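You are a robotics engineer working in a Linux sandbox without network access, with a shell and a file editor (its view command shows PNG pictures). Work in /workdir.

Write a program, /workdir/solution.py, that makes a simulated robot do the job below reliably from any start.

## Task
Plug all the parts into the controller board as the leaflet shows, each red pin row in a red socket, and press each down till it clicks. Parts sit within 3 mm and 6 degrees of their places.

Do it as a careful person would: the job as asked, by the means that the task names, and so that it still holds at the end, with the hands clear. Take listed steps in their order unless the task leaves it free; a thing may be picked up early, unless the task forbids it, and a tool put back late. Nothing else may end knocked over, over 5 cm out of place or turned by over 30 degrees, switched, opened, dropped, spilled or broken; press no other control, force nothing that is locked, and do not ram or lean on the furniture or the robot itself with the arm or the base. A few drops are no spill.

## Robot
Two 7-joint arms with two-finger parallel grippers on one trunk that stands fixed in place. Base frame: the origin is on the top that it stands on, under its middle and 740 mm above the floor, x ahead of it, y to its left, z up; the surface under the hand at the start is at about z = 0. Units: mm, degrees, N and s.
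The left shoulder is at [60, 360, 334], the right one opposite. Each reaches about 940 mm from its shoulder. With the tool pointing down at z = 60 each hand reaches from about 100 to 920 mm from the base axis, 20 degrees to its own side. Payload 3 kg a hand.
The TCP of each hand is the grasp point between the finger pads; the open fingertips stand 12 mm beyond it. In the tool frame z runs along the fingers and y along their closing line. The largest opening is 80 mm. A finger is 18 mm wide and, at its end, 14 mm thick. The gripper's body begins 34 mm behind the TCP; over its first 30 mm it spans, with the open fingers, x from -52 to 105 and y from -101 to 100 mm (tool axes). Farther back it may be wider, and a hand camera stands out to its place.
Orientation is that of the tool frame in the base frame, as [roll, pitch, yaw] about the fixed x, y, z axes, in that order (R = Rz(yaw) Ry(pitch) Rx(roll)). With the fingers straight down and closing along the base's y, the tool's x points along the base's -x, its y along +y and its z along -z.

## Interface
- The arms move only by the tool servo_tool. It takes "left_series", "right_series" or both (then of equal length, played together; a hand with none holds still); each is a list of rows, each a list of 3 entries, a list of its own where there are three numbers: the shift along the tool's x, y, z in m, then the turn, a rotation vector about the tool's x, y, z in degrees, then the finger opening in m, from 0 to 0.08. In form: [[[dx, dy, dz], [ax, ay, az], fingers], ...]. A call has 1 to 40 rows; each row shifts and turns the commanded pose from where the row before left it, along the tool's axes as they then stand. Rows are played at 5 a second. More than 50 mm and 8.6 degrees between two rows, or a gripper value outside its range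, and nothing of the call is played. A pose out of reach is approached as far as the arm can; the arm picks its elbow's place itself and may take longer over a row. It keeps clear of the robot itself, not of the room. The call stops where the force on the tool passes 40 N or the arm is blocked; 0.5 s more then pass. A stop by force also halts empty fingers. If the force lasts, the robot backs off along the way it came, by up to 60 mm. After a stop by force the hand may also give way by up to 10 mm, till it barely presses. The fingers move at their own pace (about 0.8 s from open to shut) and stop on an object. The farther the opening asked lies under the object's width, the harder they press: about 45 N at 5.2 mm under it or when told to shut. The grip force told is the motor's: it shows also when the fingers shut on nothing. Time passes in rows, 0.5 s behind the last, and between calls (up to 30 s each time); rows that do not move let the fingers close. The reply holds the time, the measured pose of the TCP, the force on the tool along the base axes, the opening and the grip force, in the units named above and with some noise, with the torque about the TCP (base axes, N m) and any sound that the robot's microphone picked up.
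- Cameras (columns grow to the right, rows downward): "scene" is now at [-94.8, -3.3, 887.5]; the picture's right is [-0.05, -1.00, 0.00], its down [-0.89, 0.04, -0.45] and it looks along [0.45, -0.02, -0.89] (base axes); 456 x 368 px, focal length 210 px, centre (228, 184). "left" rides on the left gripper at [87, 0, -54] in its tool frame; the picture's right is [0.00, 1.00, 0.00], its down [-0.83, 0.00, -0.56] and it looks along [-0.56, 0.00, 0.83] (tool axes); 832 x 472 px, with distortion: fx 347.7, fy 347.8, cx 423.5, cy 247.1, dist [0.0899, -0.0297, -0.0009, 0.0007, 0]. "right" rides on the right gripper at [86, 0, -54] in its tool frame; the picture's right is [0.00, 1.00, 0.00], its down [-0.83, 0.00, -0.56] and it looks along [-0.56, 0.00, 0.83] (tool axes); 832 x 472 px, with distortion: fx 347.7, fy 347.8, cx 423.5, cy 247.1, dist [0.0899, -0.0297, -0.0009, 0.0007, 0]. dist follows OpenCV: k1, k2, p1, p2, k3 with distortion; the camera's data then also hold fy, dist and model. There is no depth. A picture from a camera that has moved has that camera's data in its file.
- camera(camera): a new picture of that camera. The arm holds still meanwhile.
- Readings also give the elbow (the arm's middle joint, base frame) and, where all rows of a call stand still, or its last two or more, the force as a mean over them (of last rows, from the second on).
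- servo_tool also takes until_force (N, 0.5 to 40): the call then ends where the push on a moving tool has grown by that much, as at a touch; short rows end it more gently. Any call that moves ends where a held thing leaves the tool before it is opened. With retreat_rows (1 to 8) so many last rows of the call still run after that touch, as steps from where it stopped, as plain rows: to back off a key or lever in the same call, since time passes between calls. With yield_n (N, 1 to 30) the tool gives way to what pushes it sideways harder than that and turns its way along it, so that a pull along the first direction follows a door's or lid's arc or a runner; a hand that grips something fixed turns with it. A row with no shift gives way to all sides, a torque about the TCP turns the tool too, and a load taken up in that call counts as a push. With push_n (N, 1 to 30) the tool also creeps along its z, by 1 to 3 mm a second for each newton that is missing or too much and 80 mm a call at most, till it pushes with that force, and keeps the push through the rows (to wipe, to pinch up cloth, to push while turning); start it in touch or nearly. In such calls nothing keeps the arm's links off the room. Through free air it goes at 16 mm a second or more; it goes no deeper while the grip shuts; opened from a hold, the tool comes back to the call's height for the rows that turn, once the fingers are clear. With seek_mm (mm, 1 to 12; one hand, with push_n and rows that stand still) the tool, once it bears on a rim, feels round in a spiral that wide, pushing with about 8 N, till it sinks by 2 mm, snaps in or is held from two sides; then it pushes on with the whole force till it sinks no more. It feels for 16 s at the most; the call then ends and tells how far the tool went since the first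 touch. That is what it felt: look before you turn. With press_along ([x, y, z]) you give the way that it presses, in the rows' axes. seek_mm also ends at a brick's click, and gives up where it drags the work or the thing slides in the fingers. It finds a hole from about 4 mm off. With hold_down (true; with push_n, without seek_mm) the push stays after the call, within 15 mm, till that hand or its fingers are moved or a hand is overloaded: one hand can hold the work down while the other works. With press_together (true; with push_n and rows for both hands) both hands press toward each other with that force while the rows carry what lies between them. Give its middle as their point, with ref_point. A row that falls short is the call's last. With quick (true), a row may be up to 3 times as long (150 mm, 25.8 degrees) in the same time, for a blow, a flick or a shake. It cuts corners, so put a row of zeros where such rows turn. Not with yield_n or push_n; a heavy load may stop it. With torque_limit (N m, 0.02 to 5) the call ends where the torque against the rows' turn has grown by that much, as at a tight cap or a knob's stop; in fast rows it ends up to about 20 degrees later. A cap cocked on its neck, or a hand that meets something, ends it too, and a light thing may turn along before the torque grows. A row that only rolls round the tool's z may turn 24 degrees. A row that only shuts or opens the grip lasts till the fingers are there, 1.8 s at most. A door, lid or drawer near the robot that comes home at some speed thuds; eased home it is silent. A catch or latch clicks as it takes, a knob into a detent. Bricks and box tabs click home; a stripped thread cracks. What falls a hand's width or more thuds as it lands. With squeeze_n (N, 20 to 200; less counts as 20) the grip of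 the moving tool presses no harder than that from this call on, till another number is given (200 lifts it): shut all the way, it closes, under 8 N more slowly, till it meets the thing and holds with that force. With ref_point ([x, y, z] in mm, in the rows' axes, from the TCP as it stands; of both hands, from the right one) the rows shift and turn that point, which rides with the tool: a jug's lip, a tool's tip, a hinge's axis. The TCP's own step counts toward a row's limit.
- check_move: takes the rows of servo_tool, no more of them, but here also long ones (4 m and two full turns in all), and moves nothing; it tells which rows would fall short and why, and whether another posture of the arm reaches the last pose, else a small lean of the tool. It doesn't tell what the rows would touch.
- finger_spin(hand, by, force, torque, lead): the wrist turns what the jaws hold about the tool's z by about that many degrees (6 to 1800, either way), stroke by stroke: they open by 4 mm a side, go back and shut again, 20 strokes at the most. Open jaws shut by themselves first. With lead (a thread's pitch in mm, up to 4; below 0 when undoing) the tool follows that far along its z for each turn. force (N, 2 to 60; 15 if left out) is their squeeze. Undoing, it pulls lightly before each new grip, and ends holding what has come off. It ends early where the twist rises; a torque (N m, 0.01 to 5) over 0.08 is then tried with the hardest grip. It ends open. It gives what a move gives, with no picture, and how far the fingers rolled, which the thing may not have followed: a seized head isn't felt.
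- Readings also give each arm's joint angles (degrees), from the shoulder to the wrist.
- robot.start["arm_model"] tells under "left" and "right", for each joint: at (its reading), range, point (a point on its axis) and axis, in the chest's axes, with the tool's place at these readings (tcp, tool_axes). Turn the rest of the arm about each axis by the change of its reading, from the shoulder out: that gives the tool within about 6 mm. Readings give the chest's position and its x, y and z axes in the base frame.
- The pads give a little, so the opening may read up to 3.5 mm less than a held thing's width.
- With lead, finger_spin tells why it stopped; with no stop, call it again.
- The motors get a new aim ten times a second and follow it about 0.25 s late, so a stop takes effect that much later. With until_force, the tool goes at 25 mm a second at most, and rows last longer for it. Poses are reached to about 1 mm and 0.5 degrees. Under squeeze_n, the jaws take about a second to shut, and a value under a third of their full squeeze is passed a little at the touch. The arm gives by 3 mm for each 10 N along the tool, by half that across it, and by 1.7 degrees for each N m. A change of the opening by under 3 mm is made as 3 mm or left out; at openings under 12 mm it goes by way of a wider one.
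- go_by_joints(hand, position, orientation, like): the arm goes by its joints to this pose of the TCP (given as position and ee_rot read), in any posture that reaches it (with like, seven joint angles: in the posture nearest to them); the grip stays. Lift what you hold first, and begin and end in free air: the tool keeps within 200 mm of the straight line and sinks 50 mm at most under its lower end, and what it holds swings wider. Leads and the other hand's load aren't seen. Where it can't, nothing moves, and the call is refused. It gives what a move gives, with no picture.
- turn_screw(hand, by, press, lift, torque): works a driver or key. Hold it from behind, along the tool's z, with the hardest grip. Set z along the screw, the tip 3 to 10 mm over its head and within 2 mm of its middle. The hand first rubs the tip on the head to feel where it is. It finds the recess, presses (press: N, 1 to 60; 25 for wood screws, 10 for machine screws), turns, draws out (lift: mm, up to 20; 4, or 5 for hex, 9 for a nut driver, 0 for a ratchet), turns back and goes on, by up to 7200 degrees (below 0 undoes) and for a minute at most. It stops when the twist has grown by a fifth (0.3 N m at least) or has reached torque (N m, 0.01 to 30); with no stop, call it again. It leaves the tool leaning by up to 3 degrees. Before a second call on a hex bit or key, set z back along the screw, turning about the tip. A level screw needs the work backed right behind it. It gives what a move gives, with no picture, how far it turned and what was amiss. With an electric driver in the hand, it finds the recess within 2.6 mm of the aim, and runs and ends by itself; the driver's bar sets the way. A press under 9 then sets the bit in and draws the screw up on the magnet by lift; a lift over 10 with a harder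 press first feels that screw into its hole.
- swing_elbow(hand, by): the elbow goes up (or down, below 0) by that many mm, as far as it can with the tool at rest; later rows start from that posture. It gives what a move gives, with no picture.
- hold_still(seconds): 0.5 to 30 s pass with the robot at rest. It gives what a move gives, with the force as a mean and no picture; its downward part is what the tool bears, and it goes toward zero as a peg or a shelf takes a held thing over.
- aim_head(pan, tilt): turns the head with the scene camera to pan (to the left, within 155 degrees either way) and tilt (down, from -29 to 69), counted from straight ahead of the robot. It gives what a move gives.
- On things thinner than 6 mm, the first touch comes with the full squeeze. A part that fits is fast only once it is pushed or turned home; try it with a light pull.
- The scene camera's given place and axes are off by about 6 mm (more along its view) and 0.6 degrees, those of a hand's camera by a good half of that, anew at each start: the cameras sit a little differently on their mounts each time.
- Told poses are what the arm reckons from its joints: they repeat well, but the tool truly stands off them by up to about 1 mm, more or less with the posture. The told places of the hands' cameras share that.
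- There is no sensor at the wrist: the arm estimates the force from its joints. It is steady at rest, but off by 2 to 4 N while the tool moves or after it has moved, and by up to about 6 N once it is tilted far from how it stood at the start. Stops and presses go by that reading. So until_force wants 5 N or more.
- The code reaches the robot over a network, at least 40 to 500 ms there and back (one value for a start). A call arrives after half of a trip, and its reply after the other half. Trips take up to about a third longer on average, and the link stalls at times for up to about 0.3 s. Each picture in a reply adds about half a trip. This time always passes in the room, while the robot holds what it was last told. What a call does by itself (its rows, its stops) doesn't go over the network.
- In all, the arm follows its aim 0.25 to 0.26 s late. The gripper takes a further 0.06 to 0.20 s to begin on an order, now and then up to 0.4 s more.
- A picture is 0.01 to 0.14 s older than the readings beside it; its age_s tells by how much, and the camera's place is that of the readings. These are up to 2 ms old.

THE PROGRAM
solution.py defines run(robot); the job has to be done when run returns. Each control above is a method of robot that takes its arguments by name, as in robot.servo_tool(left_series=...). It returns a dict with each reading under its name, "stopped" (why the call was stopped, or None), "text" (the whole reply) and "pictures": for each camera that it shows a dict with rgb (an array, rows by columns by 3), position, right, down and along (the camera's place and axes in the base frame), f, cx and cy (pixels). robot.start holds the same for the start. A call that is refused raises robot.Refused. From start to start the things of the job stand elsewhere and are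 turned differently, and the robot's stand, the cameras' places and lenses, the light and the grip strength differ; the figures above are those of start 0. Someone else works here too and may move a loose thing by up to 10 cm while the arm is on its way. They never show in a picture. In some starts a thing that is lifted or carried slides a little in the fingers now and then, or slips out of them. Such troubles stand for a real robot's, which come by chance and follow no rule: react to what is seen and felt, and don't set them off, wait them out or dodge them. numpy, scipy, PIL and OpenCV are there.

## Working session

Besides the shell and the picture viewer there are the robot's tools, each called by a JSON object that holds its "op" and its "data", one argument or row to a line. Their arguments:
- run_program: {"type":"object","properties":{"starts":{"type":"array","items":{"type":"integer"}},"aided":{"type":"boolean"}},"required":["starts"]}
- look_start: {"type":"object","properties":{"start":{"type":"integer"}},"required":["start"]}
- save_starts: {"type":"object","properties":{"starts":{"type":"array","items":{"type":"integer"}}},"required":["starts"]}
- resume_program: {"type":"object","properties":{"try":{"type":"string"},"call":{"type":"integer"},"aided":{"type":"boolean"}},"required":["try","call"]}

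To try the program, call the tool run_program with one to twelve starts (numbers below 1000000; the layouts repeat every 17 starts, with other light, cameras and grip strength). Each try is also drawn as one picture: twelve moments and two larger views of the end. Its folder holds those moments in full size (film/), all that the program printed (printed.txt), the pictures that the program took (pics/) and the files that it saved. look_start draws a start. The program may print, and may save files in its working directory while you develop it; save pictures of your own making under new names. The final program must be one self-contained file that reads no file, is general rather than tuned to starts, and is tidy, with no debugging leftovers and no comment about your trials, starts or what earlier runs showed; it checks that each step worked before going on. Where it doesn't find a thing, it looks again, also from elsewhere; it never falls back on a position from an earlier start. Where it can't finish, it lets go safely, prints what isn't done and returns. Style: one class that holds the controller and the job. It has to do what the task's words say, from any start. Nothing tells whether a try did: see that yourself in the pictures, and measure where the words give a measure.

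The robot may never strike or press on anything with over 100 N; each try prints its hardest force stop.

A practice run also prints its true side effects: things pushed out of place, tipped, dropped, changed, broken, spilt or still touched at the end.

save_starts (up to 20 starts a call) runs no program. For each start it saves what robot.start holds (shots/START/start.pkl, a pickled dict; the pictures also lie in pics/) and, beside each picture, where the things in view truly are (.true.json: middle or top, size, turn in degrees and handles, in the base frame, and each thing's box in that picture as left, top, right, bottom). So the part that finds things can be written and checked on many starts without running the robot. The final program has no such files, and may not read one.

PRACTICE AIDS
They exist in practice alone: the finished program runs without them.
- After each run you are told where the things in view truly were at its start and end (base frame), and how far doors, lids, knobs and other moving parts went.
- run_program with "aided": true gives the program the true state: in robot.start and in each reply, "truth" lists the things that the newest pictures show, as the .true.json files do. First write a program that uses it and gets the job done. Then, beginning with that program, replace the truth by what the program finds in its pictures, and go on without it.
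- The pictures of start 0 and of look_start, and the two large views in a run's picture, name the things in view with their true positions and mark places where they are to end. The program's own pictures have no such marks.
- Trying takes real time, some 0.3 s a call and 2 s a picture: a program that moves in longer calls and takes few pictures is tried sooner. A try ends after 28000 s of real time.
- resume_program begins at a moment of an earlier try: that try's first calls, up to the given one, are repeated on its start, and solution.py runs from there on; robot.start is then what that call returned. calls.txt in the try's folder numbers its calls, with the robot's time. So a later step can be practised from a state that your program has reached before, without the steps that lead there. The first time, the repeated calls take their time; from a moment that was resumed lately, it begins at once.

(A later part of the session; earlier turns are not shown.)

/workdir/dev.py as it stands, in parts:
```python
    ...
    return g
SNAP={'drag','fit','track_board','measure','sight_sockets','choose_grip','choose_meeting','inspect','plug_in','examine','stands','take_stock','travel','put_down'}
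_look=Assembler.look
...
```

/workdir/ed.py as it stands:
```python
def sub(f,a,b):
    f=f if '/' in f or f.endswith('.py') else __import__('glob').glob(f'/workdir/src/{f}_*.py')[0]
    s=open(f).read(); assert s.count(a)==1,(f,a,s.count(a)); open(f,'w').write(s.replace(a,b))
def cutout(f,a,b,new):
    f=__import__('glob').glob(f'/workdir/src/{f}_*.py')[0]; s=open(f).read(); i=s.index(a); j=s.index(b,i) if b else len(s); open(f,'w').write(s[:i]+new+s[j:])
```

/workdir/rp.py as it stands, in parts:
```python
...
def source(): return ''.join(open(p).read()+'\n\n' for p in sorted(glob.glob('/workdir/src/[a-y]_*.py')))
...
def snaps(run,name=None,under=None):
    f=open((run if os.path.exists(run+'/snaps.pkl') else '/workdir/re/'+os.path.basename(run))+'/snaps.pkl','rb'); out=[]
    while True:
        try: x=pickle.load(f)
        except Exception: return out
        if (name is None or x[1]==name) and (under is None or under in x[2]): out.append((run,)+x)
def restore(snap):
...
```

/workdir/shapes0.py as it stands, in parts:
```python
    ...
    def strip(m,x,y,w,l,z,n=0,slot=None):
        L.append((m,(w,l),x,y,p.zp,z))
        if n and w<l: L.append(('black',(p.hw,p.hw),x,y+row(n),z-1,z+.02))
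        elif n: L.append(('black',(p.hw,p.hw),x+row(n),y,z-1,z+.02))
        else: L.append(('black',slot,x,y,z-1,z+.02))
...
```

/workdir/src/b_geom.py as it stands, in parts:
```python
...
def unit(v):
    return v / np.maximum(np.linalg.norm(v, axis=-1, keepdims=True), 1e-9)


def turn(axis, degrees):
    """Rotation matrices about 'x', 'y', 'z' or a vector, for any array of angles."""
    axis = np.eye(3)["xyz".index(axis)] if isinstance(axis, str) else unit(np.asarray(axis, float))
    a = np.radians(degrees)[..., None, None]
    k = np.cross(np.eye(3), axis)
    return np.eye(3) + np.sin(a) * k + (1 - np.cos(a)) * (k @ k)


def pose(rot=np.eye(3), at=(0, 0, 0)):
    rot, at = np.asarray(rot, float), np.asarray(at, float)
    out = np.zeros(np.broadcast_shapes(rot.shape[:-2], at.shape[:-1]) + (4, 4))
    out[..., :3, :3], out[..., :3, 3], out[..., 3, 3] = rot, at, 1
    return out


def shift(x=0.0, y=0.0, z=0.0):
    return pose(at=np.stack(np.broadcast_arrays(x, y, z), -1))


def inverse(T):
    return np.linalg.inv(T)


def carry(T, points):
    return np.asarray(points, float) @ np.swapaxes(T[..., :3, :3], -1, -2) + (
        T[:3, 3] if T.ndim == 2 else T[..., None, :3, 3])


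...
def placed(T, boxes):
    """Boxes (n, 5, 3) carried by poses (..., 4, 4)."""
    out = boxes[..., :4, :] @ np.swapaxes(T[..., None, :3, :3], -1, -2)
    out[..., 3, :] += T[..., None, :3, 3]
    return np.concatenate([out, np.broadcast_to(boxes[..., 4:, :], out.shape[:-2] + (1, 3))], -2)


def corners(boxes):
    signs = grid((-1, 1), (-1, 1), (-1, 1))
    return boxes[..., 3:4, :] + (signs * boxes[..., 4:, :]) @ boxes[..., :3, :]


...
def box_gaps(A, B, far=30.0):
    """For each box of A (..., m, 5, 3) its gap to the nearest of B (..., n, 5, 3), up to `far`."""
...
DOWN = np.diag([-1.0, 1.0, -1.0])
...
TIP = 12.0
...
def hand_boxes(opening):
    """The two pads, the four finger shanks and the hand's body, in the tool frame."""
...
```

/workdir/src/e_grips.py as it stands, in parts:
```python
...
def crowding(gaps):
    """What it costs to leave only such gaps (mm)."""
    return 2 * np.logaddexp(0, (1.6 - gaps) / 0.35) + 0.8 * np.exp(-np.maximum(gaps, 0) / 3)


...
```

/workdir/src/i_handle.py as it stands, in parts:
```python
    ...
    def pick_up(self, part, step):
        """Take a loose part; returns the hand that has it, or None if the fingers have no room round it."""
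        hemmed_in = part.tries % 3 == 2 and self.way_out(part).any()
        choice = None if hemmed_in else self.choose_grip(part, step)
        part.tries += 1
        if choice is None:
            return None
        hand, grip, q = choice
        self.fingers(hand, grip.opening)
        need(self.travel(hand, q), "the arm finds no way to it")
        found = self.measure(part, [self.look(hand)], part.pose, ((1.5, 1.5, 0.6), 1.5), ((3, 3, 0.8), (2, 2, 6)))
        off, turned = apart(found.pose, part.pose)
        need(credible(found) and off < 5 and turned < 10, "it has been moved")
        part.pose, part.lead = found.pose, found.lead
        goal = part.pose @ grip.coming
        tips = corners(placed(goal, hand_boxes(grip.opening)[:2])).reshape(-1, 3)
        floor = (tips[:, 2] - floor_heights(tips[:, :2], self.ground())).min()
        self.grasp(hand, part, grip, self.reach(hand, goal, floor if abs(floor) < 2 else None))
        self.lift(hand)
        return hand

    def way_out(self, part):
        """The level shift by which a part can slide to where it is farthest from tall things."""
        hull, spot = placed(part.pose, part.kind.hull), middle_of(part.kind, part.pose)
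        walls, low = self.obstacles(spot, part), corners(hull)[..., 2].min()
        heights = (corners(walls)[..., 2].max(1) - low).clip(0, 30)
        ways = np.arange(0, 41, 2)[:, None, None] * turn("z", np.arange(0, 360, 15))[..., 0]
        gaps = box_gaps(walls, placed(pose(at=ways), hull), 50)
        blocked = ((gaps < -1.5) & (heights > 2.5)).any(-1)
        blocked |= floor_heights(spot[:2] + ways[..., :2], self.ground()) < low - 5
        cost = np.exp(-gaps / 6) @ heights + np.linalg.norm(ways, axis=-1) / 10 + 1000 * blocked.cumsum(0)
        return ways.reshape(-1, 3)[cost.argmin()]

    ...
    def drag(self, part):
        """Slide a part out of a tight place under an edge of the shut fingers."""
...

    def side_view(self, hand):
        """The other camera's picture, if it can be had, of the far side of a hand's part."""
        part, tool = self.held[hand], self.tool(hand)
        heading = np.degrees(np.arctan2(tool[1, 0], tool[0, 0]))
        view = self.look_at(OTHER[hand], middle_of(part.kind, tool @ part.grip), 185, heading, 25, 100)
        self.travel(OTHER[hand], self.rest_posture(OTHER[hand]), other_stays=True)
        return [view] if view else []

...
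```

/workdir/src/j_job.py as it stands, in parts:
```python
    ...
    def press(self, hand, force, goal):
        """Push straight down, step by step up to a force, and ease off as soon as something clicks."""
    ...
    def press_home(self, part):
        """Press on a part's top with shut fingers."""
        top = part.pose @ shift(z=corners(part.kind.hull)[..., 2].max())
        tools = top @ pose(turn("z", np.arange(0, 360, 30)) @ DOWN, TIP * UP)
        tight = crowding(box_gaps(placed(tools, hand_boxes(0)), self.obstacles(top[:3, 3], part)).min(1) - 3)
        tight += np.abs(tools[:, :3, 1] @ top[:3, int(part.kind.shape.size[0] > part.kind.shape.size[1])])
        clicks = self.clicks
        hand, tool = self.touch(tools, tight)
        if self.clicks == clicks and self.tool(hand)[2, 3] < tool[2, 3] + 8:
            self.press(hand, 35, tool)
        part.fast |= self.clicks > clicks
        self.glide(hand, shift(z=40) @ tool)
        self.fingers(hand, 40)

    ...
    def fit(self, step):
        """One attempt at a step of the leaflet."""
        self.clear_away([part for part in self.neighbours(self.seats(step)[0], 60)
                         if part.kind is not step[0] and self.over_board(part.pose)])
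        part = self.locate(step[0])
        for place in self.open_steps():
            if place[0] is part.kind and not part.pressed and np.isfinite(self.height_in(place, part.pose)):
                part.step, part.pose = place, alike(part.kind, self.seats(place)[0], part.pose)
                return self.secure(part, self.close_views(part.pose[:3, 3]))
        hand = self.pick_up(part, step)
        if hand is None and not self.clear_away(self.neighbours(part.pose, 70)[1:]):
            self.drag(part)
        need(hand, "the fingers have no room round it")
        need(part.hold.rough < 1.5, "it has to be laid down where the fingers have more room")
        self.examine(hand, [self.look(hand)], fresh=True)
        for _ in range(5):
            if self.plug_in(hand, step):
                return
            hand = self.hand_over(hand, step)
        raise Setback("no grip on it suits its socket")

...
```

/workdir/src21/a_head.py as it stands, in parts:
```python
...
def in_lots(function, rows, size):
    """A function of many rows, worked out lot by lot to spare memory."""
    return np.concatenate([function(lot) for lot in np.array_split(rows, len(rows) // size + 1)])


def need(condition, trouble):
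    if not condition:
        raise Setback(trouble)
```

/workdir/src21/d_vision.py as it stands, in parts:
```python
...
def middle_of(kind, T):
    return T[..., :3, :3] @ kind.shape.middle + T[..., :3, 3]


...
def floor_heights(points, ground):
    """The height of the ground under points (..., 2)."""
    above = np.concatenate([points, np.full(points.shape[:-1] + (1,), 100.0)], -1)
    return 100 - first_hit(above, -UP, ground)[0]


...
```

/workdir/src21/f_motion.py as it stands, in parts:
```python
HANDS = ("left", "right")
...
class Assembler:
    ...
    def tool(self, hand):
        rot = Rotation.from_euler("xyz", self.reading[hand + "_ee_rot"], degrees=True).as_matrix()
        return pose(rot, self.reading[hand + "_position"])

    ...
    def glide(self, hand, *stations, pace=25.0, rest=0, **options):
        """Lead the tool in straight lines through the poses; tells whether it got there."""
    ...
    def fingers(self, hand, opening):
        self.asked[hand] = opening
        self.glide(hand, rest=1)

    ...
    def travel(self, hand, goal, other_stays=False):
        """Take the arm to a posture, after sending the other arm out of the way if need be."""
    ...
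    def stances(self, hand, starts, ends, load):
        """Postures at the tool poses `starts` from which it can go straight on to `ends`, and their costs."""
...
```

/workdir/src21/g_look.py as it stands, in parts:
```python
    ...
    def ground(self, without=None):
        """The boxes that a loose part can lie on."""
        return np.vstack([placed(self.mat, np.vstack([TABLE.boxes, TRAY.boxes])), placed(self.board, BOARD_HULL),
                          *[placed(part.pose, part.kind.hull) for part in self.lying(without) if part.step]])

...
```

View /tmp/a.png

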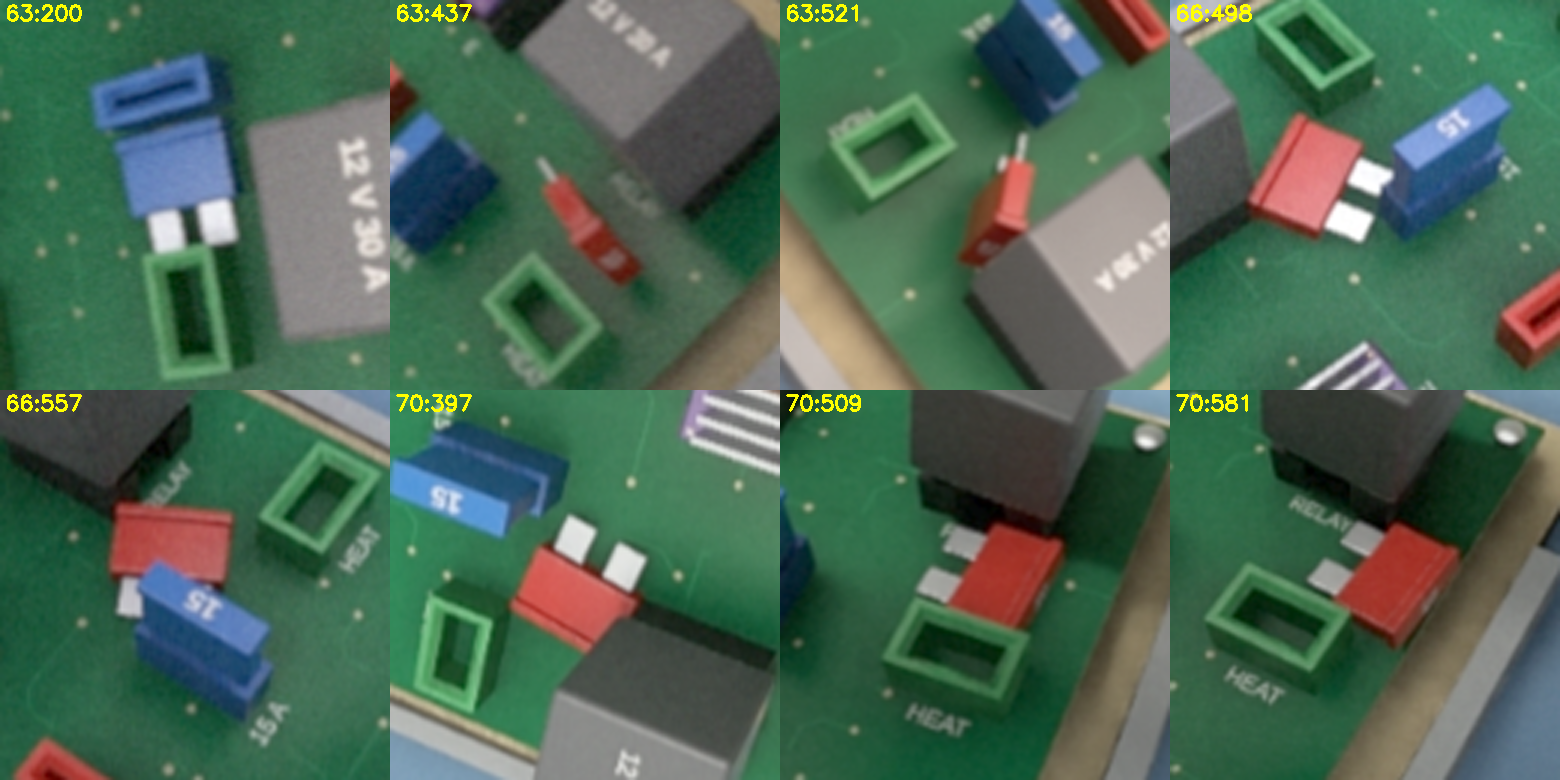

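```bash
cd /workdir && export OMP_NUM_THREADS=1; cat > /tmp/ed1.py <<'E'
import sys; sys.path.insert(0,'/workdir')
from ed import *
cutout('i','    def way_out(self','    def side_view(','''    def ways_out(self, part):
        """Level shifts by which a part can slide away from tall things, and how much room each gains."""
        hull, spot = placed(part.pose, part.kind.hull), middle_of(part.kind, part.pose)
        walls, low = self.obstacles(spot, part), corners(hull)[..., 2].min()
        heights = (corners(walls)[..., 2].max(1) - low).clip(0, 30)
        ways = np.arange(0, 41, 2)[:, None, None] * turn("z", np.arange(0, 360, 15))[..., 0]
        gaps = box_gaps(walls, placed(pose(at=ways), hull), 50)
        blocked = ((gaps < -1.5) & (heights > 2.5)).any(-1)
        blocked |= floor_heights(spot[:2] + ways[..., :2], self.ground()) < low - 5
        cost = np.exp(-gaps / 6) @ heights + np.linalg.norm(ways, axis=-1) / 10 + 1000 * blocked.cumsum(0)
        gains = cost[0] - cost.min(0)
        return ways[cost.argmin(0), np.arange(len(gains))][gains > 1], gains[gains > 1]

    def touch(self, tools, costs, opening):
        """Lower an empty hand toward the cheapest of the poses until it touches; returns the hand and the index."""
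        offers = []
        for hand in HANDS:
            q, cost = self.stances(hand, shift(z=40) @ tools, tools, hand_boxes(opening))
            k = (0.2 * cost + costs).argmin()
            offers.append((0.2 * cost[k] + costs[k], hand, q[k], k))
        cost, hand, q, k = min(offers, key=lambda offer: offer[0])
        self.fingers(hand, opening)
        need(np.isfinite(cost) and self.travel(hand, q), "the arm finds no way to touch it")
        if self.glide(hand, shift(z=8) @ tools[k], pace=5, until_force=9):
            self.glide(hand, shift(z=-3) @ tools[k], pace=1.5, until_force=6)
        return hand, k

    def nudge(self, part):
        """Push a part out of a tight place with the corner of one finger, from behind or else from on top."""
        (ways, gains), hull = self.ways_out(part), placed(part.pose, part.kind.hull)
        need(len(ways), "the fingers have no room round it")
        points, spot = corners(hull).reshape(-1, 3), middle_of(part.kind, part.pose)
        pick, obstacles = self.random.integers(len(ways), size=6000), self.obstacles(spot, part)
        ways, (heading, lean, roll) = ways[pick], self.random.uniform(-1, 1, (3, len(pick))) * [[180], [40], [28]]
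        starts = spot + unit(ways) * ((unit(ways) @ (points - spot).T).min(1, keepdims=True) - 1)
        starts += self.random.normal(0, 2.5, starts.shape)
        starts[:, 2] = np.maximum(floor_heights(starts[:, :2], hull), points[:, 2].min() + 2.5)
        tools = (pose(turn("z", heading) @ DOWN @ turn("y", lean) @ turn("x", roll), starts)
                 @ shift(9 * np.sign(lean), -54 * np.sign(roll), -TIP))
        costs = 4 * (1 - gains[pick] / gains.max()) + 3 * (starts[:, 2] > points[:, 2].min() + 3)
        for share in (0, 1, 0.25, 0.5, 0.75):
            gaps = in_lots(lambda lot: box_gaps(placed(lot, hand_boxes(80)), obstacles, 7).min(1),
                           pose(at=share * ways) @ tools, 500)
            costs += crowding(gaps) / (1 + 3 * share)
            best = np.argsort(costs)[:max(len(costs) // 4, 60)]
            ways, tools, costs = ways[best], tools[best], costs[best]
        hand, k = self.touch(tools, costs, 80)
        above = self.tool(hand)[2, 3] - tools[k, 2, 3]
        if above < np.ptp(points[:, 2]):
            start = shift(z=1 if above < -1 else -1.2) @ self.tool(hand)
            self.glide(hand, start, shift(*1.15 * ways[k]) @ start, pace=2, until_force=9)
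            moved = (self.tool(hand) - start)[:3, 3] * [1, 1, 0]
            part.pose = shift(*0.75 * moved) @ part.pose
            self.glide(hand, shift(*-2 * unit(ways[k])) @ self.tool(hand))
        self.glide(hand, shift(z=45) @ self.tool(hand), pace=5, until_force=12)

''')
sub('i','part.tries % 3 == 2 and self.way_out(part).any()','part.tries % 3 == 2 and len(self.ways_out(part)[0])')
sub('j','self.drag(part)','self.nudge(part)')
sub('j','''        hand, tool = self.touch(tools, tight)
        if self.clicks == clicks and self.tool(hand)[2, 3] < tool[2, 3] + 8:
            self.press(hand, 35, tool)''','''        hand, k = self.touch(tools, tight, 0)
        if self.clicks == clicks and self.tool(hand)[2, 3] < tools[k, 2, 3] + 8:
            self.press(hand, 35, tools[k])''')
sub('j','self.glide(hand, shift(z=40) @ tool)\n','self.glide(hand, shift(z=40) @ tools[k])\n')
E
python3 /tmp/ed1.py; sed -i "s/^SNAP={'drag',/SNAP={'nudge',/; s/^QUIET={/QUIET={'ways_out',/" dev.py; cat > t66.py <<'E'
from rp import *
import time
exec(source())
np.set_printoptions(suppress=True,precision=1)
class Stop(Exception): pass
for a_ in sys.argv[1:]:
    S,n=a_.split(':')
    x=[x for x in snaps('runs/'+S,'choose_grip') if x[1]==int(n)][0]
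    s,a,k=restore(x); part=a[0]; t0=time.time(); B=inverse(s.board)
    def touch(tools,costs,opening):
        L=sys._getframe(1).f_locals; c=np.min([0.2*s.stances(h, shift(z=40) @ tools, tools, hand_boxes(opening))[1] for h in HANDS],0); j=(c+costs).argmin()
        P=carry(B,corners(placed(tools[j],hand_boxes(80)[:2])).reshape(-1,3))
        print(S[-2:],n,'at',carry(B,middle_of(part.kind,part.pose)),'costs',costs[[0,5,20]],'took %.1f+%.1f'%(costs[j],c[j]),'way',B[:3,:3]@L['ways'][j],'tip',P[P[:,2].argmin()],'z',(B@tools[j])[:3,2],'y',(B@tools[j])[:3,1],round(time.time()-t0,1)); raise Stop
    s.touch=touch
    try: s.nudge(part)
    except Stop: pass
    except Setback as e: print(e)
E
python3 t66.py 021_start71:794 021_start72:555 021_start74:645 021_start75:606 022_start63:189 022_start63:412 022_start63:561 022_start66:483 022_start66:557 022_start70:370 022_start70:470 2>&1 | cut -c1-200
```

```text
71 794 at [64.4  4.2 26. ] costs [1.3 1.5 3.6] took 1.5+0.1 way [  0.  -22.    0.1] tip [61.  14.3 26. ] z [ 0.6 -0.2 -0.8] y [-0.6 -0.7 -0.3] 1.3
72 555 at [63.9  5.9 26. ] costs [1.3 3.6 4.5] took 1.3+0.4 way [  0. -26.   0.] tip [61.2 15.2 26.1] z [ 0.6 -0.1 -0.8] y [-0.4 -0.9 -0.2] 1.3
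74 645 at [35.7 15.4 26. ] costs [2.9 3.  4.3] took 2.9+0.3 way [-1.5 -5.8  0. ] tip [42.1 26.8 26.1] z [ 0.1  0.2 -1. ] y [ 0.2 -1.  -0.2] 1.4
75 606 at [64.7  2.1 26. ] costs [4.8 4.8 5. ] took 4.8+0.1 way [1.4 1.4 0. ] tip [ 52.9 -10.8  26.1] z [ 0.  0. -1.] y [-1.  -0.2 -0. ] 1.3
63 189 at [64.3  9.  26. ] costs [1.4 3.8 4.9] took 1.4+0.3 way [  0.2 -30.    0. ] tip [61.5 19.1 26.1] z [ 0.6  0.1 -0.8] y [ 0.3 -0.9  0.2] 1.0
63 412 at [72.8 20.4 32.9] costs [3.3 4.  5.9] took 3.3+0.3 way [27.1 -7.   0.1] tip [65.  21.1 39.9] z [ 0.6 -0.1 -0.8] y [ 0.1 -1.   0.1] 1.0
63 561 at [77.8 23.  33. ] costs [3.7 4.3 4.8] took 3.7+0.3 way [24.   0.2  0. ] tip [72.4 20.2 39.9] z [ 0.2 -0.2 -0.9] y [-1.  -0.3 -0.1] 1.0
66 483 at [62.2 17.6 26. ] costs [ 4.9  6.4 10.2] took 4.9+0.3 way [ 1.4 -1.4 -0. ] tip [57.2 30.  26.1] z [-0.1  0.2 -1. ] y [0.1 1.  0.2] 1.0
66 557 at [61.5 20.  26. ] costs [4.3 5.4 9.9] took 4.3+0.4 way [ 4.2 -4.3  0. ] tip [53.5 26.1 26.1] z [-0.1  0.1 -1. ] y [-0.2 -1.  -0.1] 1.0
70 370 at [62.  23.9 26. ] costs [ 5.2  8.8 16.2] took 5.2+0.4 way [ 4.3 -4.2 -0. ] tip [54.9 34.4 26.2] z [-0.   0.2 -1. ] y [0.1 1.  0.2] 1.0
70 470 at [66.4 23.  26. ] costs [ 4.7  8.3 15. ] took 4.7+0.4 way [ 3.5 -1.9  0. ] tip [54.1 32.1 26.1] z [-0.   0.1 -1. ] y [-0.2 -1.  -0.1] 1.0
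```

```bash
cd /workdir && export OMP_NUM_THREADS=1; cat > /tmp/ed1.py <<'E'
import sys; sys.path.insert(0,'/workdir')
from ed import *
sub('i','costs = 4 * (1 - gains[pick] / gains.max())','costs = 9 * (1 - gains[pick] / gains.max())')
E
python3 /tmp/ed1.py; python3 t66.py 021_start74:645 021_start75:606 022_start66:483 022_start70:370 022_start70:470 2>&1 | cut -c1-200; python3 build.py src/*.py; cat > chk.py <<'E'
import ast,re
t=open('solution.py').read(); T=ast.parse(t); names=[]
for n in T.body:
    if isinstance(n,ast.FunctionDef): names.append(n.name)
    if isinstance(n,ast.ClassDef): names+=[m.name for m in n.body if isinstance(m,ast.FunctionDef)]
    if isinstance(n,ast.Assign): names+=[x.id for x in ast.walk(n.targets[0]) if isinstance(x,ast.Name)]
    if isinstance(n,(ast.Import,ast.ImportFrom)): names+=[a.asname or a.name for a in n.names]
print('unused',[n for n in names if len(re.findall(r'\b'+n+r'\b',t))<2])
for f in ast.walk(T):
    if isinstance(f,ast.FunctionDef):
        st={x.id for x in ast.walk(f) if isinstance(x,ast.Name) and isinstance(x.ctx,ast.Store)}|{a.arg for a in f.args.args}; ld={x.id for x in ast.walk(f) if isinstance(x,ast.Name) and isinstance(x.ctx,ast.Load)}
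        if st-ld-{'_','self'}: print(f.name,st-ld-{'_','self'})
for i,l in enumerate(t.split('\n')):
    if len(l)>120: print(i+1,len(l),l.strip()[:60])
print(len(t.split('\n')))
E
python3 chk.py; sed -n 1,94p src/b_geom.py
```

```text
74 645 at [35.7 15.4 26. ] costs [4.3 4.9 6.7] took 4.3+0.2 way [  0.1 -18.    0. ] tip [34.7 22.2 28.3] z [ 0.5  0.1 -0.8] y [ 0.5 -0.8  0.3] 1.4
75 606 at [64.7  2.1 26. ] costs [5.  9.2 9.3] took 5.0+0.4 way [  0.1 -26.   -0. ] tip [66.4 11.1 28.2] z [-0.4 -0.3 -0.9] y [-0.9 -0.2  0.4] 1.3
66 483 at [62.2 17.6 26. ] costs [ 8.4  9.6 13.4] took 8.4+0.3 way [ 3.9 -1.  -0. ] tip [50.9 21.  26.1] z [-0.1  0.  -1. ] y [0.4 0.9 0. ] 1.0
70 370 at [62.  23.9 26. ] costs [ 9.8 13.3 20.5] took 9.8+0.4 way [ 4.3 -4.2 -0. ] tip [54.9 34.4 26.2] z [-0.   0.2 -1. ] y [0.1 1.  0.2] 1.1
70 470 at [66.4 23.  26. ] costs [ 8.8 12.8 19.3] took 8.8+0.4 way [ 3.5 -1.9  0. ] tip [54.1 32.1 26.1] z [-0.   0.1 -1. ] y [-0.2 -1.  -0.1] 1.0
unused ['run']
889 121 turns = about(body, np.eye(4), pose(QUARTER_TURNS[np.abs(np.
1544 122 taken = np.vstack([swollen(np.vstack([self.stand, self.clutt
1558 121 self.clutter = np.array([box((x, y, 20), (26, 26, 40), self.
1629 122 self.take_stock(self.survey(hand, [(x + 45 * way, y.clip(-11
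2223
# ---------------------------------------------------------------------------------------------
# Geometry. Poses are 4 x 4 matrices in mm. A box is a 5 x 3 array: its axes, middle, half sizes.
# ---------------------------------------------------------------------------------------------
UP = np.array([0, 0, 1.0])


def unit(v):
    return v / np.maximum(np.linalg.norm(v, axis=-1, keepdims=True), 1e-9)


def turn(axis, degrees):
    """Rotation matrices about 'x', 'y', 'z' or a vector, for any array of angles."""
    axis = np.eye(3)["xyz".index(axis)] if isinstance(axis, str) else unit(np.asarray(axis, float))
    a = np.radians(degrees)[..., None, None]
    k = np.cross(np.eye(3), axis)
    return np.eye(3) + np.sin(a) * k + (1 - np.cos(a)) * (k @ k)


def pose(rot=np.eye(3), at=(0, 0, 0)):
    rot, at = np.asarray(rot, float), np.asarray(at, float)
    out = np.zeros(np.broadcast_shapes(rot.shape[:-2], at.shape[:-1]) + (4, 4))
    out[..., :3, :3], out[..., :3, 3], out[..., 3, 3] = rot, at, 1
    return out


def shift(x=0.0, y=0.0, z=0.0):
    return pose(at=np.stack(np.broadcast_arrays(x, y, z), -1))


def inverse(T):
    return np.linalg.inv(T)


def carry(T, points):
    return np.asarray(points, float) @ np.swapaxes(T[..., :3, :3], -1, -2) + (
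        T[:3, 3] if T.ndim == 2 else T[..., None, :3, 3])


def twist(six):
    """The pose made of a shift and a rotation vector (radians)."""
    six = np.asarray(six, float)
    return pose(Rotation.from_rotvec(six[..., 3:]).as_matrix(), six[..., :3])


def untwist(T):
    return np.concatenate([T[..., :3, 3], Rotation.from_matrix(T[..., :3, :3]).as_rotvec()], -1)


def upright(T):
    """The upright pose nearest to T."""
    return pose(turn("z", np.degrees(np.arctan2(T[1, 0], T[0, 0]))), T[:3, 3])


def apart(A, B):
    """Distance (mm) and angle (degrees) between poses."""
    trace = (A[..., :3, :3] * B[..., :3, :3]).sum((-1, -2))
    return (np.linalg.norm(A[..., :3, 3] - B[..., :3, 3], axis=-1),
            np.degrees(np.arccos(np.clip((trace - 1) / 2, -1, 1))))


def angle(a, b):
    return np.degrees(np.arccos(np.clip((unit(a) * unit(b)).sum(-1), -1, 1)))


def angle_about(axis, a, b):
    return np.degrees(np.arctan2((np.cross(a, b) * axis).sum(-1), (a * b).sum(-1)))


def grid(*axes):
    return np.stack(np.meshgrid(*axes, indexing="ij"), -1).reshape(-1, len(axes)).astype(float)


def sphere_points(n):
    z = 1 - (2 * np.arange(n) + 1) / n
    a = np.arange(n) * np.pi * (3 - 5 ** 0.5)
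    return np.stack([np.sqrt(1 - z * z) * np.cos(a), np.sqrt(1 - z * z) * np.sin(a), z], -1)


def facing(directions):
    """Rotations whose z axes are the given directions."""
    z = unit(directions)
    x = unit(np.cross(np.where(np.abs(z[..., 1:2]) < 0.9, [0, 1.0, 0], [1.0, 0, 0]), z))
    return np.stack([x, np.cross(z, x), z], -1)


def box(middle, size, rot=np.eye(3)):
    return np.vstack([rot.T, middle, np.divide(size, 2)])


def placed(T, boxes):
    """Boxes (n, 5, 3) carried by poses (..., 4, 4)."""
    out = boxes[..., :4, :] @ np.swapaxes(T[..., None, :3, :3], -1, -2)
    out[..., 3, :] += T[..., None, :3, 3]
    return np.concatenate([out, np.broadcast_to(boxes[..., 4:, :], out.shape[:-2] + (1, 3))], -2)
```

```bash
cd /workdir && sed -n 1,95p src/c_colours.py | cut -c1-130; sed -n '1,/^def judge/p' src/d_vision.py
```

```text
# ---------------------------------------------------------------------------------------------
# Colours, and the things of the job as sets of coloured boxes
# ---------------------------------------------------------------------------------------------
# Red, green and blue in even light; gloss; spread of the shading and of the tint; share of side faces
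COLOURS = dict(
    table=(190, 169, 134, 0.06, 0.08, 0.007, 0.05), mat=(92, 129, 168, 0.06, 0.08, 0.007, 0.07),
    foam=(207, 162, 171, 0.07, 0.08, 0.007, 0.07), pcb=(27, 104, 61, 0.26, 0.12, 0.024, 0.12),
    ply=(178, 165, 125, 0.17, 0.1, 0.01, 0.15), green=(75, 170, 100, 0.26, 0.12, 0.02, 0.33),
    red=(194, 47, 37, 0.27, 0.1, 0.065, 0.45), blue=(55, 123, 227, 0.28, 0.1, 0.016, 0.25),
    navy=(54, 92, 171, 0.29, 0.12, 0.015, 0.37), purple=(113, 74, 154, 0.26, 0.1, 0.03, 0.4),
    yellow=(221, 186, 46, 0.28, 0.11, 0.014, 0.2), gold=(162, 126, 56, 0.3, 0.14, 0.05, 0.25),
    black=(54, 55, 55, 0.2, 0.17, 0.048, 0.25), slate=(121, 124, 129, 0.28, 0.14, 0.012, 0.4),
    metal=(172, 178, 184, 0.41, 0.23, 0.018, 0.27), white=(238, 236, 233, 0.28, 0.11, 0.01, 0.45),
    mauve=(90, 76, 87, 0.06, 0.2, 0.045, 0))
COLOUR = {name: k for k, name in enumerate([*COLOURS, "any", "foreign"])}
ANY = COLOUR["any"]
FLANKS = np.array([COLOUR[dict(mat="slate", foam="mauve").get(name, name)] for name in COLOUR])
PAINTS = np.array(list(COLOURS.values()), np.float32)[:, :3] / 255
TONE_BINS = (90, 72, 28)
TONE_STEP = np.array([0.03, 0.03, 0.15], np.float32)


def tone_bins(rgb):
    """Each pixel's cell in a table over two measures of tint and one of brightness."""
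    grey = np.maximum(rgb.mean(-1, keepdims=True), 0)
    tint = rgb @ np.array([[0.7071, 0.4082], [-0.7071, 0.4082], [0, -0.8165]], np.float32) / (grey + 0.04)
    cells = (np.concatenate([tint + 1.2, np.log(grey + 0.02) + 3.6], -1) / TONE_STEP).astype(int)
    return np.ravel_multi_index(np.moveaxis(cells, -1, 0), TONE_BINS, mode="clip")


@cache
def likeness_table():
    """How likely each colour is to show each tone. Unlike the ground, things on it may be in shade or tinted."""
    random, count, rows = np.random.default_rng(0), 200000, []
    for paint, (*_, gloss, shading, stray, sides) in zip(PAINTS, COLOURS.values()):
        draws, ground, raised = random.random((5, count, 1)), PAINTS[random.integers(0, 4, count)], len(rows) > 2
        side, shade = draws[0] < sides, draws[1] < 0.15 * raised
        tint = (ground / ground.mean(1, keepdims=True)) ** (side * draws[2] * raised)
        light = np.exp(shading * random.laplace(size=(count, 1)) - side * draws[3] - 1.5 * shade * draws[4]
                       + stray * random.laplace(size=(count, 3)))
        rgb = (paint ** 2.2 + gloss ** 2.2 * random.exponential(size=(count, 1)) ** 1.5) ** (1 / 2.2) * light * tint
        rgb += (rgb - rgb.mean(1, keepdims=True)) * random.normal(0, 0.1 * raised, (count, 1))
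        counts = np.bincount(tone_bins(rgb), minlength=np.prod(TONE_BINS)).reshape(TONE_BINS)
        rows.append(gaussian_filter(counts / (count * TONE_STEP.prod()), 0.5 + 8 * stray, output=np.float32).ravel())
    return np.log(np.array(rows + [np.max(rows, 0) / 2, np.ones_like(rows[0])]) + np.float32(0.005))


# Heights over the table
MAT, FOAM, PCB, SEAT, SHAFT = 10.0, 19.0, 23.6, 32.0, 43.4


def row(count, pitch=2.54):
    return (np.arange(count) - (count - 1) / 2) * pitch


def shaped(boxes, colour=ANY, group=None):
    points = corners(boxes).reshape(-1, 3)
    palette, tint = np.unique(np.broadcast_to(colour, len(boxes)), return_inverse=True)
    return Record(boxes=boxes, colour=palette[tint], palette=palette, tint=tint, glimpses={},
                  group=np.arange(len(boxes)) if group is None else group,
                  middle=(points.min(0) + points.max(0)) / 2, size=np.ptp(points, axis=0))


def shape_of(*pieces):
    """Each piece: colour, (length, width) or a diameter, the x's and y's of its copies, bottom, top."""
    boxes, colour, group = [], [], []
    for k, (name, size, xs, ys, bottom, top) in enumerate(pieces):
        turns = np.arange(0, 180, 22.5 if size > 10 else 45) if np.isscalar(size) else [0]
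        if np.isscalar(size):
            size = size * np.array([np.cos(np.pi / 2 / len(turns)), np.sin(np.pi / 2 / len(turns))])
        for x, y, a in grid(np.atleast_1d(xs), np.atleast_1d(ys), turns):
            boxes.append(box((x, y, (bottom + top) / 2), (*size, top - bottom), turn("z", a)))
            colour.append(COLOUR[name])
            group.append(k)
    return shaped(np.array(boxes), np.array(colour), np.array(group))


def blocks(*pieces):
    return shape_of(*[("any", *piece) for piece in pieces]).boxes


def joined(*shapes):
    """One shape made of (pose, shape) pairs."""
    first = np.cumsum([0] + [shape.group.max() + 1 for _, shape in shapes])
    return shaped(np.vstack([placed(T, shape.boxes) for T, shape in shapes]),
                  np.concatenate([shape.colour for _, shape in shapes]),
                  np.concatenate([shape.group + k for (_, shape), k in zip(shapes, first)]))


def swollen(boxes, mm):
    return boxes + np.array([0, 0, 0, 0, mm])[:, None]


def pin_rows(count, red, black, pieces):
    """The pieces of a red and a black row with their middles at the given places, as pieces(...) makes them."""
# ---------------------------------------------------------------------------------------------
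# Seeing: a shape is drawn as a camera would see it and moved until drawing and picture agree
# ---------------------------------------------------------------------------------------------
def told_pose(picture):
    u, _, v = np.linalg.svd(np.array([picture["right"], picture["down"], picture["along"]]).T)
    return pose(u @ v, picture["position"])


def read_lens(picture):
    """A camera's matrix, its distortion and the ray of each of its pixels."""
    height, width = picture["rgb"].shape[:2]
    K = np.array([[picture["f"], 0, picture["cx"]], [0, picture.get("fy", picture["f"]), picture["cy"]], [0, 0, 1]])
    dist = np.array(picture.get("dist", np.zeros(5)), float)
    flat = cv2.undistortPointsIter(grid(range(height), range(width))[:, None, ::-1].copy(), K, dist, None, None,
                                   (cv2.TERM_CRITERIA_COUNT, 20, 0)).reshape(height, width, 2)
    return Record(K=K, dist=dist, size=np.array([width, height]), light=np.zeros(3, np.float32),
                  rays=np.dstack([flat, np.ones((height, width))]).astype(np.float32))


def project(view, points):
    """Pixels (..., 2) of points in the base frame."""
    local = (points - view.pose[:3, 3].astype(points.dtype)) @ view.pose[:3, :3].astype(points.dtype)
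    depth = np.maximum(local[..., 2], 1)
    x, y = local[..., 0] / depth, local[..., 1] / depth
    (k1, k2, p1, p2, k3), K = view.lens.dist.tolist(), view.lens.K.tolist()
    r = np.minimum(x * x + y * y, 2.2)
    radial = 1 + r * (k1 + r * (k2 + r * k3))
    return np.stack([(x * radial + 2 * p1 * x * y + p2 * (r + 2 * x * x)) * K[0][0] + K[0][2],
                     (y * radial + p1 * (r + 2 * y * y) + 2 * p2 * x * y) * K[1][1] + K[1][2]], -1)


def blur(image, sigma):
    return cv2.GaussianBlur(image, (0, 0), sigma, borderType=cv2.BORDER_REPLICATE) if sigma else image


def spread(image, weight, sigma):
    """The image's local mean over the weighted pixels."""
    return (blur(image * weight[..., None], sigma) + 1e-4 * image) / (blur(weight, sigma) + 1e-4)[..., None]


def patch_of(view, low, high, scale, around, fine):
    """A piece of a picture, with `fine` rays to a pixel's side and the known things `around` drawn into it."""
    j, i = np.meshgrid(*(np.arange(n * fine, dtype=np.float32) for n in high - low))
    slant = lambda k: ((k % fine + 0.5) / fine - 0.5) / fine
    u, v = (j + 0.5) / fine - 0.5 + slant(i), (i + 0.5) / fine - 0.5 - slant(j)
    rays = cv2.remap(view.lens.rays, u + int(low[0]), v + int(low[1]), cv2.INTER_LINEAR,
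                     borderMode=cv2.BORDER_REPLICATE)
    window = np.s_[low[1]:high[1], low[0]:high[0]]
    patch = Record(view=view, low=low, fine=fine, window=window, image=view.image[window], rays=rays,
                   scale=scale, tones=None, layers={})
    around = joined((np.eye(4), around), (np.eye(4), view.robot))
    patch.hidden, face = draw(patch, around.boxes)
    colours = np.where(face >= 0, around.colour[face // 3], ANY)
    patch.expected = np.where(face % 3 == 2, colours, FLANKS[colours])
    return patch


def whole_picture(view, around):
    return patch_of(view, np.zeros(2, int), view.lens.size, view.lens.K[0, 0] / view.pose[2, 3], around, 1)


def cut(view, points, border, around, fine=2):
    """The piece of a picture that shows some points and a border (mm) round them, or None."""
    points = points.reshape(-1, 3)
    pixels = project(view, points)
    scale = view.lens.K[0, 0] / max((points.mean(0) - view.pose[:3, 3]) @ view.pose[:3, 2], 50)
    border = 4 + border * scale
    low = np.maximum(pixels.min(0) - border, 0).astype(int)
    high = np.minimum(pixels.max(0) + border + 1, view.lens.size).astype(int)
    return None if (high - low < 8).any() else patch_of(view, low, high, scale, around, fine)


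def cuts(views, points, border, around, fine=2):
    return [patch for patch in (cut(view, points, border, around, fine) for view in views) if patch]


def draw(patch, boxes):
    """The depth along each ray and the face that it meets: 3 x the box's index + the axis, or -1."""
    view, shape = patch.view, patch.rays.shape[:2]
    depth, face = np.full(shape, np.inf, np.float32), np.full(shape, -1, np.int32)
    points = corners(boxes)
    ahead = (points - view.pose[:3, 3]) @ view.pose[:3, 2]
    pixels = (project(view, points) - patch.low + 0.5) * patch.fine
    pad = 2 + 0.03 * np.ptp(pixels, axis=1).max(-1, keepdims=True) + 1e4 * (ahead.min(1, keepdims=True) < 5)
    low, high = (np.clip(p, 0, shape[::-1]).astype(int) for p in (pixels.min(1) - pad, pixels.max(1) + pad))
    axes = (boxes[:, :3] @ view.pose[:3, :3]).astype(np.float32)
    eye = np.einsum("nij,nj->ni", boxes[:, :3], view.pose[:3, 3] - boxes[:, 3]).astype(np.float32)
    half = boxes[:, 4].astype(np.float32)
    for k in np.nonzero((high > low).all(1) & (ahead.max(1) > 5))[0]:
        window = np.s_[low[k, 1]:high[k, 1], low[k, 0]:high[k, 0]]
        rays = patch.rays[window]
        slope = 1 / (axes[k] @ rays.reshape(-1, 3).T + np.float32(1e-9)).reshape((3,) + rays.shape[:2])
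        middle, reach = -eye[k, :, None, None] * slope, half[k, :, None, None] * np.abs(slope)
        enter = middle - reach
        t = enter.max(0)
        hit = (t < (middle + reach).min(0)) & (t < depth[window]) & (t > 5)
        np.copyto(depth[window], t, where=hit)
        np.copyto(face[window], 3 * k + (enter[1] == t) + 2 * ((enter[2] == t) & (enter[1] != t)), where=hit)
    return depth, face


def paint(patch, shape, T):
    """Draw a shape with each kind of face in the colour that the picture shows there."""
    size, fine = patch.image.shape[1::-1], patch.fine
    shrink = lambda a: cv2.resize(a.astype(np.float32), size, interpolation=cv2.INTER_AREA)
    grow = lambda a: cv2.resize(a, None, fx=fine, fy=fine, interpolation=cv2.INTER_NEAREST)
    depth, face = draw(patch, placed(T, shape.boxes))
    covered = (patch.hidden < depth - 1) & (face >= 0)
    label = np.where((face >= 0) & ~covered, shape.group[face // 3] * 3 + face % 3 + 1, 0)
    cover = shrink(label > 0)
    behind = spread(patch.image, (blur(cover, 1.0) < 0.1).astype(np.float32), 2.0)
    count, flat = np.maximum(np.bincount(label.ravel()), 1), label.ravel()
    colours, drawn = np.zeros((len(count), 3), np.float32), 0
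    for _ in range(3):
        miss = grow(patch.image - drawn).reshape(-1, 3)
        colours += np.stack([np.bincount(flat, c) for c in miss.T], -1) / count[:, None]
        colours[0] = 0
        drawn = blur(shrink(colours.take(label, 0)) + behind * (1 - cover)[..., None], 0.8)
    front = shrink(cv2.erode(np.where(label > 0, depth, 1e4), np.ones((4 * fine + 1,) * 2, np.uint8)))
    foreign = np.where(patch.expected == ANY, patch.hidden, np.inf)
    near = foreign.reshape(size[1], fine, size[0], fine).min((1, 3)) < front
    usable = (front < 2e3) & (blur(near.astype(np.float32) * (front < 2e3), 1.0) < 0.05)
    return Record(drawn=drawn, front=front, usable=usable, cover=cover, label=label, face=face, colours=colours)


def pull(patch, shape, T, smear):
    """The normal equations for a small move of the shape in its own frame."""
    view, art = patch.view, paint(patch, shape, T)
    drawn, use = blur(art.drawn, smear), art.usable
    miss = blur(patch.image, smear) - drawn
    miss -= spread(miss, use.astype(np.float32), 3 + 2 * smear)
    slope = np.stack(np.gradient(drawn, axis=(1, 0)), -1)[use]
    rays, front = view.lens.rays[patch.window][use], art.front[use][:, None]
    to_camera = inverse(view.pose) @ T
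    points = carry(inverse(to_camera), rays * front)
    flow = np.stack([to_camera[k, :3] - rays[:, k:k + 1] * to_camera[2, :3] for k in (0, 1)], 1)
    flow *= view.lens.K[0, 0] / front[..., None]
    J = slope @ np.concatenate([flow, np.cross(points[:, None], flow)], -1)
    miss = miss[use]
    tolerance = 0.02 + 0.6 * np.linalg.norm(slope, axis=(1, 2))
    weight = 1 / (tolerance ** 2 + (miss ** 2).sum(1))
    weighted = (J * weight[:, None, None]).reshape(-1, 6)
    return weighted.T @ J.reshape(-1, 6), -weighted.T @ miss.ravel()


def align(shape, patches, T, mm, degrees, axes=np.eye(3), smears=(1, 0.5, 0.5, 0, 0), expected=None):
    """Refine a shape's pose by its edges; mm and degrees tell how far off the expected pose may be."""
    expected = T if expected is None else expected
    into = axes.T @ expected[:3, :3]
    A = np.block([[into, -into @ np.cross(np.eye(3), shape.middle)], [np.zeros((3, 3)), into]])
    A = A * (5 / np.r_[np.broadcast_to(mm, 3), np.radians(np.broadcast_to(degrees, 3))])[:, None]
    for smear in smears:
        H, g = A.T @ A, -A.T @ A @ untwist(inverse(expected) @ T)
        for patch in patches:
            h, pulled = pull(patch, shape, T, smear)
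            H, g = H + h, g + pulled
        step = 1.25 * np.linalg.solve(H, g)
        T = T @ twist(step / max(1, np.linalg.norm(step[:3]) / 2.5, np.linalg.norm(step[3:]) / 0.15))
    return T


def even_light(patch, expected):
    """The patch's picture with the light's tint and the shadows taken out, as told by the ground."""
    plain, lens, clipped = expected <= COLOUR["foam"], patch.view.lens, patch.image > 0.97
    paints = PAINTS[expected * plain] + 0.02
    gain = np.log((patch.image + 0.02) / paints)
    gain += clipped * np.clip(gain[..., 1:2] + lens.light - lens.light[1] - gain, 0, 0.12)
    fits = plain & (np.ptp(gain - lens.light, axis=-1) < 0.35)
    usual = np.median(gain[fits], 0) if fits.sum() > 300 else lens.light
    if fits.sum() > 30000:
        lens.light = usual
    gain -= usual
    weight = (plain & (np.ptp(gain, axis=-1) < 0.15) & (np.abs(gain.mean(-1)) < 0.9)).astype(np.float32)
    small = cv2.resize(np.dstack([gain * weight[..., None], weight]), None, fx=0.25, fy=0.25,
                       interpolation=cv2.INTER_AREA)
    small = cv2.resize(blur(small, max(1, 1.5 * patch.scale)), expected.shape[::-1])
    light = np.exp(usual + small[..., :3] / (small[..., 3:] + 0.01))
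    return np.maximum((patch.image + 0.02) / light, paints * clipped) - 0.02


def evidence(patch, colours, smear=0.0):
    """For each of the colours and each pixel, how much likelier that colour is than what should be there."""
    likeness = likeness_table()
    if patch.tones is None:
        expected = patch.expected[::patch.fine, ::patch.fine]
        reach = np.ones((2 * int(0.8 * patch.scale + 1.5) + 1,) * 2, np.uint8)
        patch.tones = tone_bins(even_light(patch, expected))
        patch.usual = np.full(expected.shape, -2.3, np.float32)
        for k in np.unique(expected):
            usual = likeness[k].take(patch.tones)
            if k == COLOUR["foam"]:
                usual = np.maximum(usual, likeness[COLOUR["black"]].take(patch.tones) - 2)
            near = cv2.dilate((expected == k).astype(np.uint8), reach) > 0
            np.maximum(patch.usual, usual, out=patch.usual, where=near)
    key = (tuple(colours), smear)
    if key not in patch.layers:
        patch.layers[key] = np.array([blur(np.clip(likeness[k].take(patch.tones) - patch.usual, -3, 3),
                                           smear * patch.scale) for k in colours])
    return patch.layers[key]


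WAYS = sphere_points(240)


def point_count(shape):
    return 120 if shape.size.max() < 100 else 1200


def glimpse(shape, way):
    """Evenly spread points of a shape as it looks along one of WAYS: places, colours, area of each."""
    if way not in shape.glimpses:
        count, axes = point_count(shape), facing(WAYS[way])
        flat = corners(shape.boxes).reshape(-1, 3) @ axes
        steps = np.arange(5 * count)[:, None] * [0.7548777, 0.5698403, 0] % 1
        origins = (flat.min(0) + steps * np.ptp(flat, axis=0) - [0, 0, 1]) @ axes.T
        t, which = in_lots(lambda lot: np.stack(first_hit(lot, WAYS[way], shape.boxes), -1), origins, 700).T
        hit = np.nonzero(np.isfinite(t))[0]
        area = len(hit) / len(t) * np.ptp(flat, axis=0)[:2].prod() / count
        hit = np.resize(hit, count)
        shape.glimpses[way] = ((origins[hit] + t[hit, None] * WAYS[way]).astype(np.float32),
                               shape.tint[which[hit].astype(int)], area)
    return shape.glimpses[way]


def glimpses(shape, view, T):
    """For each of the poses T, the points of the shape that the camera sees, their colours and area."""
    toward = np.einsum("ni,nij->nj", carry(T, shape.middle[None])[:, 0] - view.pose[:3, 3], T[:, :3, :3])
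    ways, index = np.unique((toward @ WAYS.T).argmax(1), return_inverse=True)
    points, colours, area = (np.array(v)[index] for v in zip(*(glimpse(shape, way) for way in ways)))
    return carry(T.astype(np.float32), points), colours, area


def sighted(patch, points):
    """The rows and columns of points in a patch, and which of the points are in sight."""
    view, (height, width) = patch.view, patch.image.shape[:2]
    u, v = np.moveaxis(np.rint(project(view, points) - patch.low).astype(int), -1, 0)
    depth = (points - view.pose[:3, 3]) @ view.pose[:3, 2]
    inside = (u >= 0) & (v >= 0) & (u < width) & (v < height) & (depth > 20)
    u, v = u * inside, v * inside
    return v, u, inside & (depth < patch.hidden[v * patch.fine, u * patch.fine] + 1.5)


def rate(shape, patches, T, smear):
    """A quick score for each of many poses: the evidence under the shape's points, times their area."""
    def score(patch, poses):
        points, colours, area = glimpses(shape, patch.view, poses)
        v, u, seen = sighted(patch, points)
        return (evidence(patch, shape.palette, smear)[colours, v, u] * seen).sum(1) * area

    return in_lots(lambda poses: sum(score(patch, poses) for patch in patches), T, 150000 // point_count(shape))


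def climb(shape, patches, T, mm, degrees, smears, axes=np.eye(3), tries=40):
    """Improve each of the poses by ever smaller random steps along and about the axes; the best come first."""
    random = np.random.default_rng(0)
    steps = np.r_[np.broadcast_to(mm, 3), np.radians(np.broadcast_to(degrees, 3))]
    for k, smear in enumerate(smears):
        noise = random.normal(size=(len(T), tries, 6)) * steps * 0.65 ** k * (random.random((len(T), tries, 6)) < 0.6)
        noise[:, 0] = 0
        frame = pose(axes, carry(T, shape.middle[None]))
        trials = frame @ twist(noise.reshape(-1, 6)).reshape(len(T), tries, 4, 4) @ inverse(frame) @ T[:, None]
        scores = rate(shape, patches, trials.reshape(-1, 4, 4), smear).reshape(len(T), tries)
        order = np.argsort(-scores.max(1))
        T = trials[order, scores.argmax(1)[order]]
    return T


def distinct(kind, T, mm, degrees, count):
    """The first few of a part's poses that differ from all before them."""
    kept = []
    while len(T) and len(kept) < count:
        kept.append(T[0])
        off, turned = apart(T[:, None], T[0] @ kind.twins)
        T = T[((off > mm) | (turned > degrees)).all(1)]
    return np.array(kept)


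def judge(shape, patches, T):
```

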